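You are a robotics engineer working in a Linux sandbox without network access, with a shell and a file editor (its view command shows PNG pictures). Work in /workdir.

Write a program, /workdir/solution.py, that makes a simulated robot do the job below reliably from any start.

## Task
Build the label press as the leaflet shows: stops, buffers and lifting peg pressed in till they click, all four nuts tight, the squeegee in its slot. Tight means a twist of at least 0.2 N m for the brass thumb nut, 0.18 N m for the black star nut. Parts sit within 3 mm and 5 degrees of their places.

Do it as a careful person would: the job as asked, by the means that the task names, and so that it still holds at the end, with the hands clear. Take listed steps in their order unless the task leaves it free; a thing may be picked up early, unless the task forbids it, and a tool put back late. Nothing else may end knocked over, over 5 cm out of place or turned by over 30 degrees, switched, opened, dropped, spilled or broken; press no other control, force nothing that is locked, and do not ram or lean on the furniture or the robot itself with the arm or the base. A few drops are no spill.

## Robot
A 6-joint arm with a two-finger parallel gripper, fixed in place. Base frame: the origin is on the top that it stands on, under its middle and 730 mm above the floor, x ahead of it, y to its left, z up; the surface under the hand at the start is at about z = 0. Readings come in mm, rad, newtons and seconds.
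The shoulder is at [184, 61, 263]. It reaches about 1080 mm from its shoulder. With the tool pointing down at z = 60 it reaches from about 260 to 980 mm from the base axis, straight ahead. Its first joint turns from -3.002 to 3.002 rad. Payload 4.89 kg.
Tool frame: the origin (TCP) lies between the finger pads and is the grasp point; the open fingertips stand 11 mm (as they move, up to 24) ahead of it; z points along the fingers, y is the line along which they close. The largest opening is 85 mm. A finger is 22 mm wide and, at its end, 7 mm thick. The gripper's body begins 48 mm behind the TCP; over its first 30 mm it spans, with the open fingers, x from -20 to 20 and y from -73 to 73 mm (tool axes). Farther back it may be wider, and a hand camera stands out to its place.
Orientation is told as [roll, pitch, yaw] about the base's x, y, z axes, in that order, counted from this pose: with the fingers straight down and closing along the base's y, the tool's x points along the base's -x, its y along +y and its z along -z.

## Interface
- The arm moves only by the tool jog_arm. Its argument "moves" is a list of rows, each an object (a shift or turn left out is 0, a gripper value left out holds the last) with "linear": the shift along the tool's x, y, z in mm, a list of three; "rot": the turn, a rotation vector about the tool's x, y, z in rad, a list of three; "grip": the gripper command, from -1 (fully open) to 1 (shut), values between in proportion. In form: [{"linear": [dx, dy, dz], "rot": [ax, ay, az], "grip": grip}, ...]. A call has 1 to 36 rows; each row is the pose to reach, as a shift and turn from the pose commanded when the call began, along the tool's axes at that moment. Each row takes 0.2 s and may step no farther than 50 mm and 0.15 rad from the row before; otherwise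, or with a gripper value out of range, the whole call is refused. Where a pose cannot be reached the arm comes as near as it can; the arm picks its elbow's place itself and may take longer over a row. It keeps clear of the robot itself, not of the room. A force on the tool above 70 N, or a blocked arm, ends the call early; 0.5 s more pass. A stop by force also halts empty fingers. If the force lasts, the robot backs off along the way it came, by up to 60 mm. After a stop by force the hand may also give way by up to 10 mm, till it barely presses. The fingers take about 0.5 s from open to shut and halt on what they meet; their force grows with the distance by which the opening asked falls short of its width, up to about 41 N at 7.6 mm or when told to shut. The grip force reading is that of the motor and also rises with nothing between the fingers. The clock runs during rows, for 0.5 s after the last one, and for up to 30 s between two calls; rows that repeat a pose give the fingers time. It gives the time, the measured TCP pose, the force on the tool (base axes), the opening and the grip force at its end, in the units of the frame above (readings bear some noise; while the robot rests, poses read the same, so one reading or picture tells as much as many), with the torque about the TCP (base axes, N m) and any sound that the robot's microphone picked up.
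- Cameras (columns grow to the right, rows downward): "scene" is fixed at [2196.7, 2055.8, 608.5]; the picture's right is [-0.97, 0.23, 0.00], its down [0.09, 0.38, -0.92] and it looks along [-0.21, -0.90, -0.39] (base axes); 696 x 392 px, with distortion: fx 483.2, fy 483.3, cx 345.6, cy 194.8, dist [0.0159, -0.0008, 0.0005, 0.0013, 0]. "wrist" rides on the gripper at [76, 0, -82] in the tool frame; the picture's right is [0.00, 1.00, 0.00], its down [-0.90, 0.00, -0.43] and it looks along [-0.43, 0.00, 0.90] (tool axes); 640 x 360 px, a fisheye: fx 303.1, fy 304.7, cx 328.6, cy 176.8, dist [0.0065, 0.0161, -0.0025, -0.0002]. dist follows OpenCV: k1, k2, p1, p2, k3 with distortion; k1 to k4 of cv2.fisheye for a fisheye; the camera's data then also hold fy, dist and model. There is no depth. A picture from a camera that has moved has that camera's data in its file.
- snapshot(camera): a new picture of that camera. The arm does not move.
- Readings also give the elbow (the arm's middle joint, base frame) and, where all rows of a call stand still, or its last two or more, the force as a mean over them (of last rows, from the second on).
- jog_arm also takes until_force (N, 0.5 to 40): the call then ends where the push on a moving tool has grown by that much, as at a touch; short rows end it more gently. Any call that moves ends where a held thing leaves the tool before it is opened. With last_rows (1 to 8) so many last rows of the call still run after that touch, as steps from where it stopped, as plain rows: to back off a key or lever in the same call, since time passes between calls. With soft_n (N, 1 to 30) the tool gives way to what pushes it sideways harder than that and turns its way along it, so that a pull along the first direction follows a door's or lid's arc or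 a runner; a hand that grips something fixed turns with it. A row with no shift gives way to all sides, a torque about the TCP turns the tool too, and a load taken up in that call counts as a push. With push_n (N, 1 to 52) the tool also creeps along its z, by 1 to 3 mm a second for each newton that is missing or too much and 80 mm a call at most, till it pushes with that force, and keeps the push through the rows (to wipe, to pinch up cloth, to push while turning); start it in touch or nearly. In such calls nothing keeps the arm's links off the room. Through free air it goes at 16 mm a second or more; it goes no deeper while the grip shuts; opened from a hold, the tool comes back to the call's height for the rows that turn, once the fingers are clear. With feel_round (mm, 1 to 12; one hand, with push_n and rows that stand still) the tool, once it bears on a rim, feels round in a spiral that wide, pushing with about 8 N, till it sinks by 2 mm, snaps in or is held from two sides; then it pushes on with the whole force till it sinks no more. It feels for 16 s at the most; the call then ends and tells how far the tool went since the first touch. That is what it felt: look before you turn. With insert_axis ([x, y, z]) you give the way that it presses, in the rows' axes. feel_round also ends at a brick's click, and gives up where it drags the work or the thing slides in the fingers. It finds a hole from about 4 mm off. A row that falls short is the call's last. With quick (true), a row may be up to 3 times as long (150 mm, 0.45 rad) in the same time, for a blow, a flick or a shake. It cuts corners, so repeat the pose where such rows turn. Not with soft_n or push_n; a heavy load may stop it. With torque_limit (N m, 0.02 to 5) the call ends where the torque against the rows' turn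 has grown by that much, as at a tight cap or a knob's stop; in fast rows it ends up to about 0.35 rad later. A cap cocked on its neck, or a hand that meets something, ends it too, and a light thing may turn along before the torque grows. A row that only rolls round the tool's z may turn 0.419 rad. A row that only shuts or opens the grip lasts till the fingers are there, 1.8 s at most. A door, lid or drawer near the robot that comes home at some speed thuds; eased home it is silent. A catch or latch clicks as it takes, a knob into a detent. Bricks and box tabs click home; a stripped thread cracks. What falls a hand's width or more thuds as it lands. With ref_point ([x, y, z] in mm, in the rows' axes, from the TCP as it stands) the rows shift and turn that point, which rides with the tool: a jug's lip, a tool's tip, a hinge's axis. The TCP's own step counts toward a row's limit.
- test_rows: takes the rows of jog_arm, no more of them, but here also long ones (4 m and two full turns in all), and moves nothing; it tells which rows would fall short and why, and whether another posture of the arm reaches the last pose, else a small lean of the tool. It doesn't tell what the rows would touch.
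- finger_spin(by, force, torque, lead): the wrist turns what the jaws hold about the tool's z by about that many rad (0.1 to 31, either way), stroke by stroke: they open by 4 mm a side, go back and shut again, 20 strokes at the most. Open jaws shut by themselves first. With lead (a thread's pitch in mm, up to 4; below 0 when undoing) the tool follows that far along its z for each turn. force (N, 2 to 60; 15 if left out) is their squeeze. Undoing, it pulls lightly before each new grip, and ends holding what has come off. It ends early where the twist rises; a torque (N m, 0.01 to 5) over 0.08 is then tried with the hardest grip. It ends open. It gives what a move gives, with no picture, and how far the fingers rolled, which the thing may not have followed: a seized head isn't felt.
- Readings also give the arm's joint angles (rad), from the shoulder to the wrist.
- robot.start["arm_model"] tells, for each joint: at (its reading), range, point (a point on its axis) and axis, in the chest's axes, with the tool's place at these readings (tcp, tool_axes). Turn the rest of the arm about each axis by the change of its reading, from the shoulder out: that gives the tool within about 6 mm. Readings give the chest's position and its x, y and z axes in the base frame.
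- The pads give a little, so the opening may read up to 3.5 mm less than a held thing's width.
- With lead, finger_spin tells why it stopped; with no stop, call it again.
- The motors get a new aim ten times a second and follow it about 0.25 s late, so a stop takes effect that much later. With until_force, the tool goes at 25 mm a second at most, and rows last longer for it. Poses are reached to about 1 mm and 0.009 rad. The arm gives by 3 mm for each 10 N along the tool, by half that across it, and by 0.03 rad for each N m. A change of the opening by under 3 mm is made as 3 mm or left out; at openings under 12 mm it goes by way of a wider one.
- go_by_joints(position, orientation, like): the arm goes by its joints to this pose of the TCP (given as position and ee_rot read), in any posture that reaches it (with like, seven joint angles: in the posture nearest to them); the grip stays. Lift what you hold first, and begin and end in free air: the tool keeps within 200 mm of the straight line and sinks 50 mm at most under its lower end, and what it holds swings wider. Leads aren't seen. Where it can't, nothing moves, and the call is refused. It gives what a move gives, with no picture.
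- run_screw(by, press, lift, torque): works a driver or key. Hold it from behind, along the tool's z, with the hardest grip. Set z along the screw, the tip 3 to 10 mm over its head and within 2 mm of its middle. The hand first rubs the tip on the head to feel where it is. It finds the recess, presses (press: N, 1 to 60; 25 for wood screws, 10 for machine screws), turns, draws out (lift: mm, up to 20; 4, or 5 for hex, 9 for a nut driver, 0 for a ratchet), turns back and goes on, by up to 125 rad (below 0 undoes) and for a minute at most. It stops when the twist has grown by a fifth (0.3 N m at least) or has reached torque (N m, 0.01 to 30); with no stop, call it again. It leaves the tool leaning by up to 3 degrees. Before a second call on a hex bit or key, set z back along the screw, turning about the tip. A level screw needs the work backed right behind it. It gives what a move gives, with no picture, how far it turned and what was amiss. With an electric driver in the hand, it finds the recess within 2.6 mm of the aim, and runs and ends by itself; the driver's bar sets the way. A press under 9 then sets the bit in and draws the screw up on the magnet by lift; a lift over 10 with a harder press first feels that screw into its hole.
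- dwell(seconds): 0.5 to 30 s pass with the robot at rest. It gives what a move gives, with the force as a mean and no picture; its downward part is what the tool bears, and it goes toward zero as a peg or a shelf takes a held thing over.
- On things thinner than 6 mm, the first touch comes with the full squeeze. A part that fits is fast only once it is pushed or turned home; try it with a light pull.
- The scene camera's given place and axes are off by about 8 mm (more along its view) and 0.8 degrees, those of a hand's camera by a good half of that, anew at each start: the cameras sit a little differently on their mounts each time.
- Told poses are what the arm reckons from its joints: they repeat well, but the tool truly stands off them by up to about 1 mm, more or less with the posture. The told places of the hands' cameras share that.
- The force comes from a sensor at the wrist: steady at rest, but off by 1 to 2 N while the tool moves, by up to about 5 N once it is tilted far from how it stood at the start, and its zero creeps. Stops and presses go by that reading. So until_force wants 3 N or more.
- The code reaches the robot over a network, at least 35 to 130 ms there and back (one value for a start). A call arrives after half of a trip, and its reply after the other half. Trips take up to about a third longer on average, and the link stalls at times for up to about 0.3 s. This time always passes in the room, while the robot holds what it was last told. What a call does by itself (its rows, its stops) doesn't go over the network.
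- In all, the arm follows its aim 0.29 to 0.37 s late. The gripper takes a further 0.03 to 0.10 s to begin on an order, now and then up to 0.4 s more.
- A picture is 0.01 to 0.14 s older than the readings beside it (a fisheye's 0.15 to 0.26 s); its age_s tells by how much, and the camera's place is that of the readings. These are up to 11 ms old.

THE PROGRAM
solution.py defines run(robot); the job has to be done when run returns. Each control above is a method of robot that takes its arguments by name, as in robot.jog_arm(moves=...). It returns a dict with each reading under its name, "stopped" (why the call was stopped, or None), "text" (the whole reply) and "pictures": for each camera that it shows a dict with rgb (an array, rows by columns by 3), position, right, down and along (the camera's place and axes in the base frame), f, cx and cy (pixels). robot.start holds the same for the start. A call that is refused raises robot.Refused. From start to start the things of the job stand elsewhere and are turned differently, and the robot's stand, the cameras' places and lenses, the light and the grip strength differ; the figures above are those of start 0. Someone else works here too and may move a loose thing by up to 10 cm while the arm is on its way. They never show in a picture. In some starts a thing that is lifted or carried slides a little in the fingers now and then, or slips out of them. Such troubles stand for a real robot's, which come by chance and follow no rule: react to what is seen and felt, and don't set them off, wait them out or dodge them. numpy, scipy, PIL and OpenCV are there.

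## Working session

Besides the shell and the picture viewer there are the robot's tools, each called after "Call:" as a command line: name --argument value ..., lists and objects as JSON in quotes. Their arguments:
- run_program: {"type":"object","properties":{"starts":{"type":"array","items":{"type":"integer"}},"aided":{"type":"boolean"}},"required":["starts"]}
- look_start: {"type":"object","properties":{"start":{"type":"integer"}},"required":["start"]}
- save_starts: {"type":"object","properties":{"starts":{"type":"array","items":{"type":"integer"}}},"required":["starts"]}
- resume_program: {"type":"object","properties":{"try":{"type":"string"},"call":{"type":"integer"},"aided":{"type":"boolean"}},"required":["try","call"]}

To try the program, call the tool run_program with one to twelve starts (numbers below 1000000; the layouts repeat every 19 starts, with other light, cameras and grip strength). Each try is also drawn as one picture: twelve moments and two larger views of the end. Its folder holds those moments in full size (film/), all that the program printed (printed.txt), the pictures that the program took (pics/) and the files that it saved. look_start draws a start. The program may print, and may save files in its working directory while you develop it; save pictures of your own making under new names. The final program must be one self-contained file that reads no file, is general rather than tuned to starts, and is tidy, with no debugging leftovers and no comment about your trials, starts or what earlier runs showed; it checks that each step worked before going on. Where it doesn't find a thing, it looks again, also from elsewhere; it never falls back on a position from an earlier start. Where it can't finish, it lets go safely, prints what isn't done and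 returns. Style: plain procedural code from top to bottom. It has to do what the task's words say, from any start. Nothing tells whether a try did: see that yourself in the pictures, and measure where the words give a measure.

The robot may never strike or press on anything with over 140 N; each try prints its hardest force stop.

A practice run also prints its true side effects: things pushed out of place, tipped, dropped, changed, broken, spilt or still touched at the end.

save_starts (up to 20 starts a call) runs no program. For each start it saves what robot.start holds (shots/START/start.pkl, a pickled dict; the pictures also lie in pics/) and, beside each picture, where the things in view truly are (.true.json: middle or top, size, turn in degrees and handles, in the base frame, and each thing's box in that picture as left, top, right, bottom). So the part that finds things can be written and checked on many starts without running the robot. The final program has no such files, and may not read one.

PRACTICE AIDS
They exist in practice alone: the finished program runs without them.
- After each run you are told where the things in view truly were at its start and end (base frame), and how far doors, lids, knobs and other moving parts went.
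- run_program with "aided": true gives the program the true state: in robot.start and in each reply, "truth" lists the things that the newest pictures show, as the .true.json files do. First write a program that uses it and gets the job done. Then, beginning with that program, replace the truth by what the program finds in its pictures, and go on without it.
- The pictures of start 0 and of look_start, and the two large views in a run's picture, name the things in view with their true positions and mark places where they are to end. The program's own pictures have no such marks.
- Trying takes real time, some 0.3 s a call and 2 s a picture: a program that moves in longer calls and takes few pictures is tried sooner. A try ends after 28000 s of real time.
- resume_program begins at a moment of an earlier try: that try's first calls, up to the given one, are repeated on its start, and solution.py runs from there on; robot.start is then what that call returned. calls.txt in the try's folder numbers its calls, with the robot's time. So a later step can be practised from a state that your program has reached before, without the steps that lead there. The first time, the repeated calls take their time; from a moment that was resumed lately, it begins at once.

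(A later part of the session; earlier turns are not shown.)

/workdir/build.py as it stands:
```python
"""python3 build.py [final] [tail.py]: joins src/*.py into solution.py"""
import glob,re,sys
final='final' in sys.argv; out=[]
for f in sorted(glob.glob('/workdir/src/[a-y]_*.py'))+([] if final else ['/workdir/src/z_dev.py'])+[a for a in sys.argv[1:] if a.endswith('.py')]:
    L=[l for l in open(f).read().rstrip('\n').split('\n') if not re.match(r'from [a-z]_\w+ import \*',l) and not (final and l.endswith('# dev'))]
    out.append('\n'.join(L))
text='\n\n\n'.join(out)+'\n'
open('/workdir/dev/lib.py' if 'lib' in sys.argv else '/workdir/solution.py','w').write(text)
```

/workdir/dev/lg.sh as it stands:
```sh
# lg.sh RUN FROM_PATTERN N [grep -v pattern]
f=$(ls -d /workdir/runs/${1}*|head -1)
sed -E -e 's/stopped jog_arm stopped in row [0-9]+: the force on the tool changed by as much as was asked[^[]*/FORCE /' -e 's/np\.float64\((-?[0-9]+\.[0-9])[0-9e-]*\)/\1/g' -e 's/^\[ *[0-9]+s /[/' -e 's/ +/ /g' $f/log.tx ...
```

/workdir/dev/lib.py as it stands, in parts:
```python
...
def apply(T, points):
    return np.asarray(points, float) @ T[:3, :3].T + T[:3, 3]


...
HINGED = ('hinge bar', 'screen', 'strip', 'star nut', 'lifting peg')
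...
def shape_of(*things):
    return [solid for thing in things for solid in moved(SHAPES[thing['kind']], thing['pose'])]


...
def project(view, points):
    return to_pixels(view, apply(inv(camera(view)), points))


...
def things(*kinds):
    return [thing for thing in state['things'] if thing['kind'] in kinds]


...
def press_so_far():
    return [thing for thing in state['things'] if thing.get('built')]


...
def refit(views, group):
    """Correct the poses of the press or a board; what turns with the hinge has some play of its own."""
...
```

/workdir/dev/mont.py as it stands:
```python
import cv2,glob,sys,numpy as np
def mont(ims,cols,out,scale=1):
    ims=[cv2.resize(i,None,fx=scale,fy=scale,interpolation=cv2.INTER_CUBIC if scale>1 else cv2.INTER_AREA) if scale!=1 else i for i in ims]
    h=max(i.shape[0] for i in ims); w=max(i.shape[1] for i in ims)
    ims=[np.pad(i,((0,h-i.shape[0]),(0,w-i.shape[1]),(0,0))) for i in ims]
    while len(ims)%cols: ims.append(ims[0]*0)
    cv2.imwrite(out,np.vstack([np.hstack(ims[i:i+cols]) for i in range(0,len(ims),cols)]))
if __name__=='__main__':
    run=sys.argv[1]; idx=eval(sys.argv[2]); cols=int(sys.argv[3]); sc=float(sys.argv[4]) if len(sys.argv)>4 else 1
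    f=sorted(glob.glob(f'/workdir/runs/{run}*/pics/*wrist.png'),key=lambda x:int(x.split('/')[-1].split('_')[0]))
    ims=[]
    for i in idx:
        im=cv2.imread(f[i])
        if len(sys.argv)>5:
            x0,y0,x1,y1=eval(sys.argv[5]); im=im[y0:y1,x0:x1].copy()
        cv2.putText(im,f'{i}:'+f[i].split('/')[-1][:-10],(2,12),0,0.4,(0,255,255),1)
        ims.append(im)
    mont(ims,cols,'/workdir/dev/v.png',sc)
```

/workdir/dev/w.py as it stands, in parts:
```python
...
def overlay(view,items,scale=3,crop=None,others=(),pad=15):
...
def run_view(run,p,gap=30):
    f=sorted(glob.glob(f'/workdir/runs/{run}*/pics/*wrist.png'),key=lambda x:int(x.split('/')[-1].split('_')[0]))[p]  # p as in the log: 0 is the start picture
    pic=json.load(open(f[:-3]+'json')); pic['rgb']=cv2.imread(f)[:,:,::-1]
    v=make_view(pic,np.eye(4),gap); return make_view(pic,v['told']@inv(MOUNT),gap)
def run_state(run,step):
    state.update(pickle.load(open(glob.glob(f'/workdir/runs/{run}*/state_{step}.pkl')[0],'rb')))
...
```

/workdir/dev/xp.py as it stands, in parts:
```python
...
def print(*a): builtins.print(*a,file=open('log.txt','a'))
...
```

```bash
cd /workdir/dev; cat > u1.py <<'EOF'
from w import *
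import lib
lib.note=lambda *a: print(*a)
ims=[]
for run,step,ps in (('034_start71',16,(88,89,90,99,101,114,116)),('034_start72',16,(79,80,81))):
    run_state(run,step)
    for p in ps:
        v=run_view(run,p,25.2)
        refit([v],press_so_far())
        g=[t for t in press_so_far() if t['kind'] in HINGED]
        bar=things('hinge bar')[0]
        im=overlay(v,[(shape_of(*g),np.eye(4))],scale=4)
        c=project(v,apply(bar['pose'],(31,-45,40)))*4
        x,y=c.astype(int); ims.append(im[max(y-160,0):y+200,x-220:x+180])
mont(ims,4,'v.png')
EOF
python3 u1.py
```

```text
   refit base [-0.1   0.43  0.02] [-0.09 -0.61 -0.01] 0.7813481584097945
   refit screen [0.2  1.29 0.  ] [-0.01 -0.02 -3.15] 0.6398326211509487
   refit base [ 0.17  0.   -0.14] [-0.11 -0.58  0.3 ] 0.8040881931346097
   refit screen [-0.15 -0.01  0.  ] [-0.   -0.01 -1.35] 0.5922134806638973
   refit base [ 0.03 -0.4   0.27] [ 0.09 -0.35 -0.06] 0.7690254162579367
   refit screen [0.22 0.04 0.  ] [ 0.   -0.01  0.48] 0.6115586306601867
   refit base [-0.03  0.16  0.08] [-0.15 -0.18  0.02] 0.7547696485118187
   refit screen [-0.1  0.3  0. ] [ 0.   -0.01  0.3 ] 0.6062605124683512
   refit base [-0.06  0.05  0.04] [-0.27 -0.09  0.19] 0.7631710311769289
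   refit screen [0.   0.02 0.  ] [ 0.   -0.01 -0.04] 0.5999598689133101
   refit base [ 0.    0.14 -0.13] [-0.29 -0.16 -0.99] 0.7769437872573934
   refit screen [-0.2  0.4  0. ] [-0.01 -0.01 -2.29] 0.624110450577023
   refit base [0.04 0.1  0.11] [-0.16 -0.01 -0.17] 0.7600115895755708
   refit screen [ 0.   -0.01  0.  ] [-0.   -0.01 -0.47] 0.6431779922827385
   refit base [ 0.11 -0.04 -0.4 ] [-0.11 -0.91 -0.65] 0.8428391583630584
   refit screen [ 0.46  0.76 -0.  ] [0.01 0.   1.  ] 0.421567527518012
   refit base [0.05 0.23 0.08] [-0.03  0.07 -0.07] 0.7388820046405387
   refit screen [ 0.12 -0.11  0.  ] [0.01 0.   1.02] 0.43214161825850433
   refit base [ 0.09 -0.22  0.01] [-0.16 -0.09 -0.37] 0.7474632145602984
   refit screen [0.01 0.02 0.  ] [ 0.   -0.   -0.05] 0.417721977630592
```

View /workdir/dev/v.png

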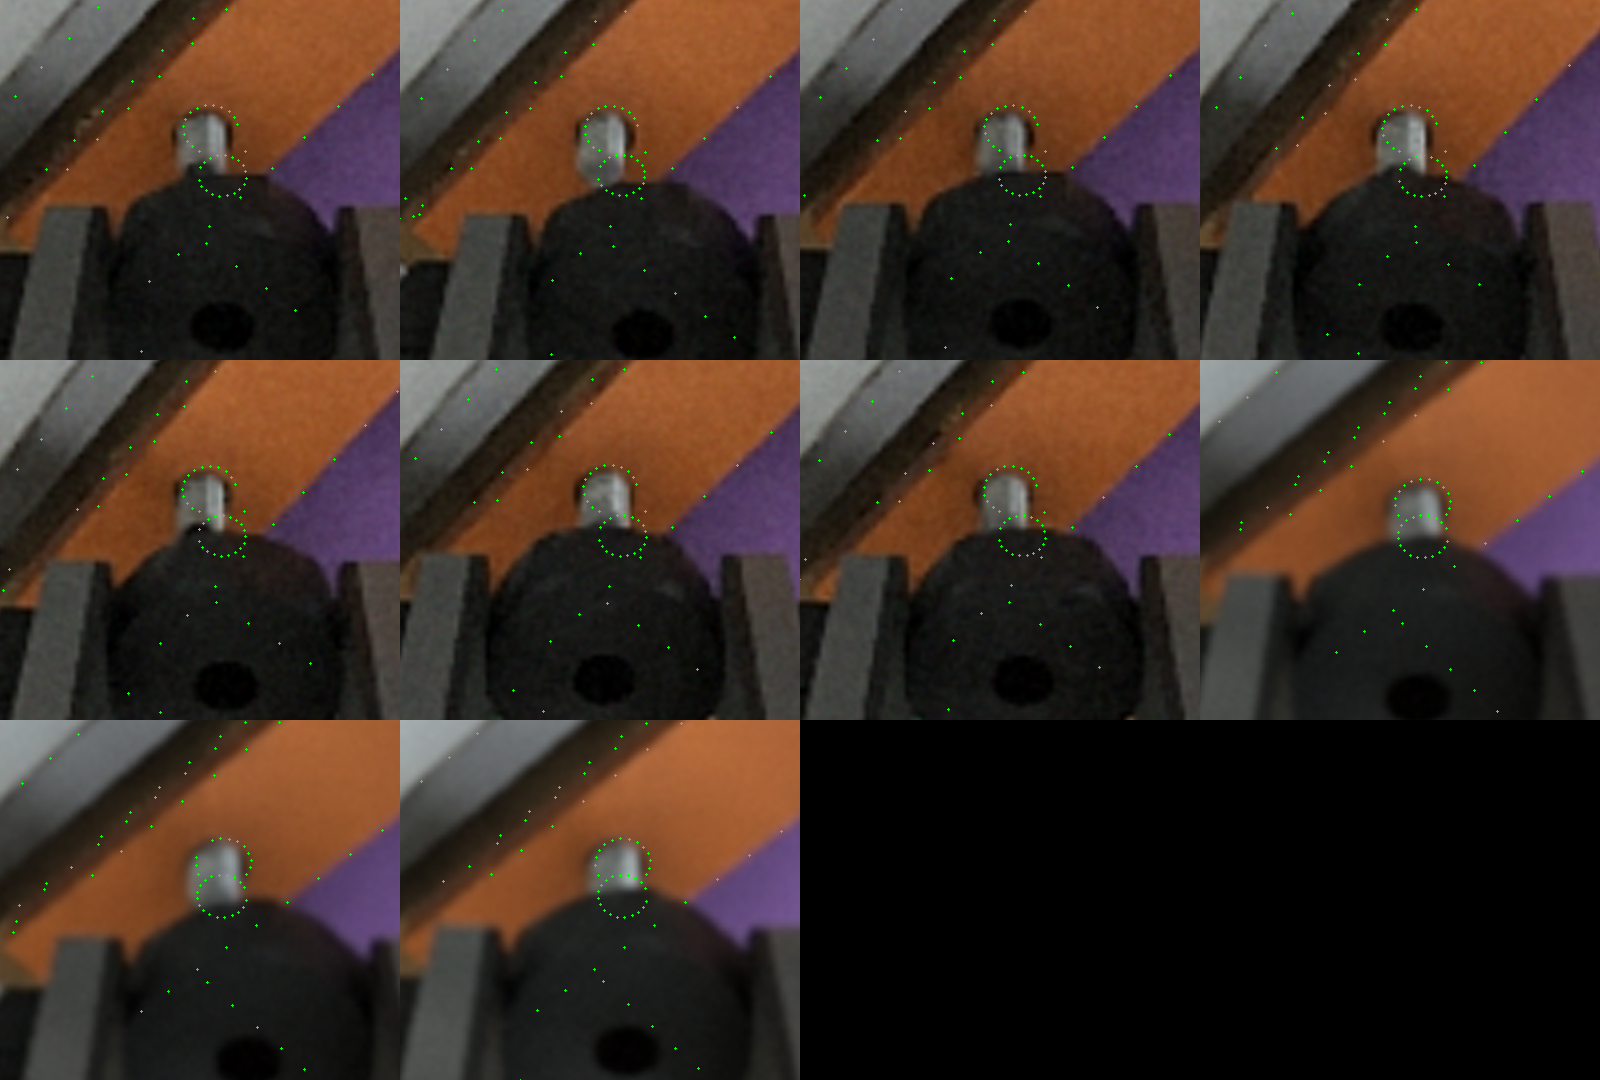

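```bash
cd /workdir; bash dev/lg.sh 034_start71 "STEP 9" 400 "XXXX" | grep -v "press \|pick short\|gap \|plan \|spin" | awk '/STEP 16/{c++} c<1' | grep -v "fit_in [0-9]* \[\|FORCE" | cut -c1-130; bash dev/lg.sh 034_start71 "c517 " 8 XXXX;  bash dev/lg.sh 034_start71 "c568 " 6 XXXX; bash dev/lg.sh 034_start71 "c664 " 6 XXXX; sed -n 519,523p runs/034_start71/calls.txt | cut -c1-300
```

```text
[c317 p61] STEP 9 ('hinge bar', 'base', (-95, 0, 18.7))
[c321 p62] measure hinge bar [ 0.14 0.11 -0.06] [-0.61 9.1 4.94] 0.58 0.77 0.58
[c328 p63] refit base [-0.44 0.94 0.23] [-0.81 -0.51 4.53] 0.9
[c328 p63] measure hinge bar [ 0.12 -0.68 -0.02] [-4.16 0.45 -0.11] 0.53 0.77 0.47
[c330 p63] fit_in 0 (0, 0) left 0.05 depth -0.7 [0.1, 0.3, -0.4] [-0.26, 0.09, -0.01]
[c333 p64] refit base [-0.22 0.24 0.15] [ 0.37 0.27 -0.49] 0.9
[c333 p64] measure hinge bar [-0.18 -0.5 0.58] [10.92 13.92 1.1 ] 0.54 0.83 0.43
[c333 p64] STEP 10 ('keeper', 'base', (-95, -101, 33.8))
[c338 p65] measure keeper [ 0.02 -0.14 -0.16] [ 8.13 0.84 -0.94] 0.65 0.91 0.52
[c345 p66] refit base [ 0.22 0.13 -0.18] [-0.53 0.15 1.11] 0.84
[c345 p66] refit hinge bar [0.09 0.24 0. ] [ 0. -0. 1.89] 0.81
[c345 p66] measure keeper [-0.14 0.63 0.01] [-8.91 -1.48 -1.82] 0.0 0.72 0
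[c347 p66] fit_in 0 (0, 0) left -0.31 depth -0.7 [0.3, 0.5, 1.2] [-0.07, 0.1, -0.01]
[c350 p67] refit base [-0.15 -0.22 -0.04] [-0.52 -0.19 -0.4 ] 0.85
[c350 p67] refit hinge bar [-0.04 -0.02 -0. ] [ 0. -0. 0.34] 0.79
[c350 p67] measure keeper [ 0.01 -0.21 -0.43] [14.58 -1.64 0.4 ] 0.11 0.79 0.02
[c350 p67] STEP 11 ('keeper', 'base', (-95, 101, 33.8))
[c355 p68] measure keeper [-0.09 0.14 -0.02] [-10.62 -2.07 -2.19] 0.53 0.87 0.37
[c362 p69] refit base [ 0.15 -0.21 0.31] [ 0.8 -0.68 0.24] 0.88
[c362 p69] refit hinge bar [0.06 0.39 0. ] [ 0. -0. 3.18] 0.72
[c362 p69] measure keeper [0.19 0.17 0.02] [ 1.27 -1.64 -4.32] 0.0 0.71 0
[c364 p69] fit_in 0 (0, 0) left 2.29 depth 2.02 [0.5, 0.7, 0.5] [-0.16, 0.08, 0.02]
[c367 p70] refit base [-0.03 -0.01 0.05] [ 0.67 -0.1 -0.02] 0.83
[c367 p70] refit hinge bar [-0.02 0.22 0. ] [-0. -0. -0.48] 0.69
[c367 p70] measure keeper [ 0.33 -0.3 -0.87] [-8.68 -0.94 -1.22] 0.32 0.9 0.13
[c367 p70] STEP 12 ('thumb nut', 'base', (-117, -101, 41.8))
[c372 p71] measure thumb nut [ 0.1 0.12 -0.01] [ 4.58 2.28 -0. ] 0.71 0.88 0.66
[c379 p72] refit base [-0.01 0.3 -0.42] [-0.55 -0.12 -1.13] 0.79
[c379 p72] refit hinge bar [ 0.25 -0.32 0. ] [ 0. -0. 1.23] 0.82
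[c379 p72] measure thumb nut [ 0.03 -0.03 -0. ] [2.22 1.58 0.01] 0.81 0.87 0.88
[c381 p72] stud felt 1.1 [-0.6, 1.2, 0.3]
[c383 p73] refit base [ 0.06 -0.04 0.03] [-0.21 -0.15 0.17] 0.82
[c383 p73] refit hinge bar [-0.02 -0.07 0. ] [-0. -0. -0.91] 0.79
[c383 p73] measure thumb nut [ 0.09 -0.16 0. ] [ 1.36 0.99 -0. ] 0.8 0.84 0.9
[c385 p73] fit_in 0 (0, 0) left 7.37 depth 6.5 [-1.9, 1.8, 0.4] [-0.12, -0.02, -0.01]
[c391 p74] refit base [-0.59 0.72 -0.28] [-0.36 0.12 -5.2 ] 0.89
[c391 p74] refit hinge bar [-0.03 -0.06 0. ] [-0.01 0. -2.51] 0.89
[c391 p74] measure thumb nut [-0.32 -0.07 0.3 ] [ 2.98 -5.28 0.01] 0.75 0.8 0.89
[c391 p74] STEP 13 ('thumb nut', 'base', (-117, 101, 41.8))
[c395 p75] measure thumb nut [ 0.02 -0.35 0.01] [-1.33 0.91 0.01] 0.67 0.84 0.62
[c402 p76] refit base [ 0.61 -0.16 0.2 ] [ 0.48 -0.54 1.68] 0.77
[c402 p76] refit hinge bar [ 0.15 -0.02 -0. ] [ 0. -0. 0.38] 0.84
[c402 p76] measure thumb nut [0.65 0.33 0. ] [1.13 1.42 0. ] 0.79 0.84 0.89
[c404 p76] stud felt 1.34 [0.0, 0.5, -0.1]
[c406 p77] refit base [-0.61 -0.38 0.13] [ 0.18 -0.29 -0.34] 0.76
[c406 p77] refit hinge bar [ 0.14 -0.34 -0. ] [ 0. -0. 0.53] 0.96
[c406 p77] measure thumb nut [-0.34 -0.35 0. ] [0.87 0.14 0. ] 0.75 0.82 0.83
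[c408 p77] fit_in 0 (0, 0) left 6.59 depth 6.5 [-0.7, -0.2, -3.9] [-0.07, -0.09, 0.0]
[c414 p78] refit base [0.83 1.02 0.08] [ 0.2 -0.16 -5.21] 0.83
[c414 p78] refit hinge bar [-0.14 0.39 0. ] [ 0. -0. 1.08] 0.83
[c414 p78] measure thumb nut [0.04 0.23 0.19] [-2.28 0.55 -0.01] 0.77 0.81 0.92
[c414 p78] STEP 14 ('screen', 'hinge bar', (115, 0, 8))
[c418 p79] measure screen [ 0.46 -0.07 0.16] [-1.99 -2.5 0.44] 0.59 1.0 0.34
[c425 p80] refit base [-0.73 -0.19 -0.01] [-0.01 0.02 -1.96] 1.0
[c425 p80] refit hinge bar [ 0. -0. 0.] [0. 0. 0.] 0.0
[c425 p80] measure screen [-0.06 0.22 -0.05] [-0.85 0.28 4.24] 0.58 0.93 0.38
[c427 p80] fit_in 0 (0, 0) left 2.62 depth -0.7 [-0.1, 0.9, 0.4] [-0.22, 0.17, -0.04]
[c429 p81] refit base [-0.19 -0.02 -0. ] [-0. 0.01 -0.8 ] 0.97
[c429 p81] refit hinge bar [0. 0. 0.] [-0. 0. 0.] 0.0
[c429 p81] measure screen [-0.28 -0.29 -0.07] [-3.01 -4.36 2.23] 0.59 0.97 0.38
[c431 p81] fit_in 1 (0, 0) left 2.67 depth -0.7 [0.0, 1.4, -0.4] [-0.2, 0.01, 0.01]
[c434 p82] refit base [ 0.26 -0.1 -0.19] [-0.26 0.33 0.49] 0.91
[c434 p82] refit hinge bar [-0. 0.15 0. ] [ 0. 0. -0.03] 0.65
[c434 p82] measure screen [-0.13 -0.24 1.94] [-12.65 -9.04 -1.12] 0.58 0.95 0.37
[c434 p82] STEP 15 ('strip', 'hinge bar', (31, 0, 26))
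[c438 p83] measure strip [-0.12 -0.27 0. ] [-2.94 0.4 0.39] 0.99 0.99 0.99
[c445 p84] refit base [0.51 0.18 0.21] [ 0.99 -0.07 1.4 ] 0.75
[c445 p84] refit screen [ 1.61 -0.53 0. ] [-0.01 -0.01 -4.47] 0.69
[c445 p84] measure strip [ 0.6 -0.29 -0.01] [ 1.44 0.03 -1.55] 0.86 0.93 0.86
[c447 p84] fit_in 0 (0, 0) left 17.88 depth -0.7 [-0.6, 0.8, -0.5] [-0.11, -0.07, -0.01]
[c449 p85] refit base [-0.23 0.04 0.1 ] [ 0.7 -0.2 0.69] 0.79
[c449 p85] refit screen [0.56 0.12 0. ] [-0. -0.01 -0.34] 0.83
[c449 p85] measure strip [-0.32 0.13 -0. ] [-0.76 -0.03 0.91] 0.83 0.91 0.83
[c451 p85] fit_in 1 (0, 0) left 17.8 depth -0.7 [-0.2, 1.6, 0.1] [-0.15, 0.0, 0.02]
[c487 p86] refit base [-0.02 0.12 -0.1 ] [ 0.23 -0.03 -1.12] 0.76
[c487 p86] refit screen [ 0.05 -0.15 0. ] [ 0. -0. 1.61] 0.62
[c487 p86] measure strip [-1.96 0.25 -0.13] [-17.19 -16.05 -6.87] 0.8 0.83 0.94
[c517 p90] FORCE [380.2, -479.8, 93.1] [0.1, 1.0, 0.7]
[c517 p90] fit_in 4 [-0.5 0.87] left 10.05 depth 6.5 [0.1, 1.0, 0.7] [-0.11, 0.03, 0.0]
[c520 p90] fit_in 5 [-1. 0.] left 6.55 depth 6.5 [-1.0, 0.2, 0.5] [-0.06, -0.13, 0.0]
[c521 p90] stopped finger_spin the grip shut on nothing [379.1, -481.3, 87.1] [-0.2, 0.6, -0.4]
[c521 p90] spin -2.5 the grip shut on nothing
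[c524 p91] refit base [-0.1 0.38 -0.29] [-0.04 -0.87 -0.75] 0.84
[c524 p91] refit screen [-0.21 -0.08 0. ] [0.02 0. 3.55] 0.63
[c524 p91] measure star nut [ 0.09 0.23 -0.41] [-2.25 0.7 0.03] 0.0 0.23 0
[c568 p101] FORCE [380.8, -480.8, 92.0] [-0.2, 0.4, -0.1]
[c568 p101] fit_in 1 (0, 0) left 9.7 depth 6.5 [-0.2, 0.4, -0.1] [-0.05, -0.02, 0.0]
[c571 p101] fit_in 2 [1. 0.] left 7.4 depth 6.5 [0.3, 1.1, -0.5] [-0.16, 0.04, 0.01]
[c572 p101] stopped finger_spin the grip shut on nothing [381.5, -480.7, 86.8] [-0.5, 0.4, 0.2]
[c572 p101] spin -2.9 the grip shut on nothing
[c575 p102] refit base [ 0.25 0.07 -0.09] [ 0.04 -0.18 -0.87] 0.73
[c664 p116] FORCE [378.0, -479.8, 92.4] [-0.7, 1.4, 0.7]
[c664 p116] fit_in 13 [-2. 0.] left 9.64 depth 6.5 [-0.7, 1.4, 0.7] [-0.22, -0.09, 0.0]
[c667 p116] fit_in 14 [-1.62 -1.18] left 5.44 depth 6.5 [-1.2, 1.2, -1.7] [-0.12, -0.01, 0.02]
[c668 p116] spin -1.3 None
[c669 p116] spin -4.6 None
[c670 p116] stopped finger_spin the twist at the wrist rose to the torque asked for [377.7, -479.8, 82.6] [-1.0, 0.1, 0.0]
519 1187.6 s jog_arm
520 1189.1 s jog_arm
521 1209.8 s finger_spin
522 1211.1 s jog_arm
523 1212.8 s jog_arm
```

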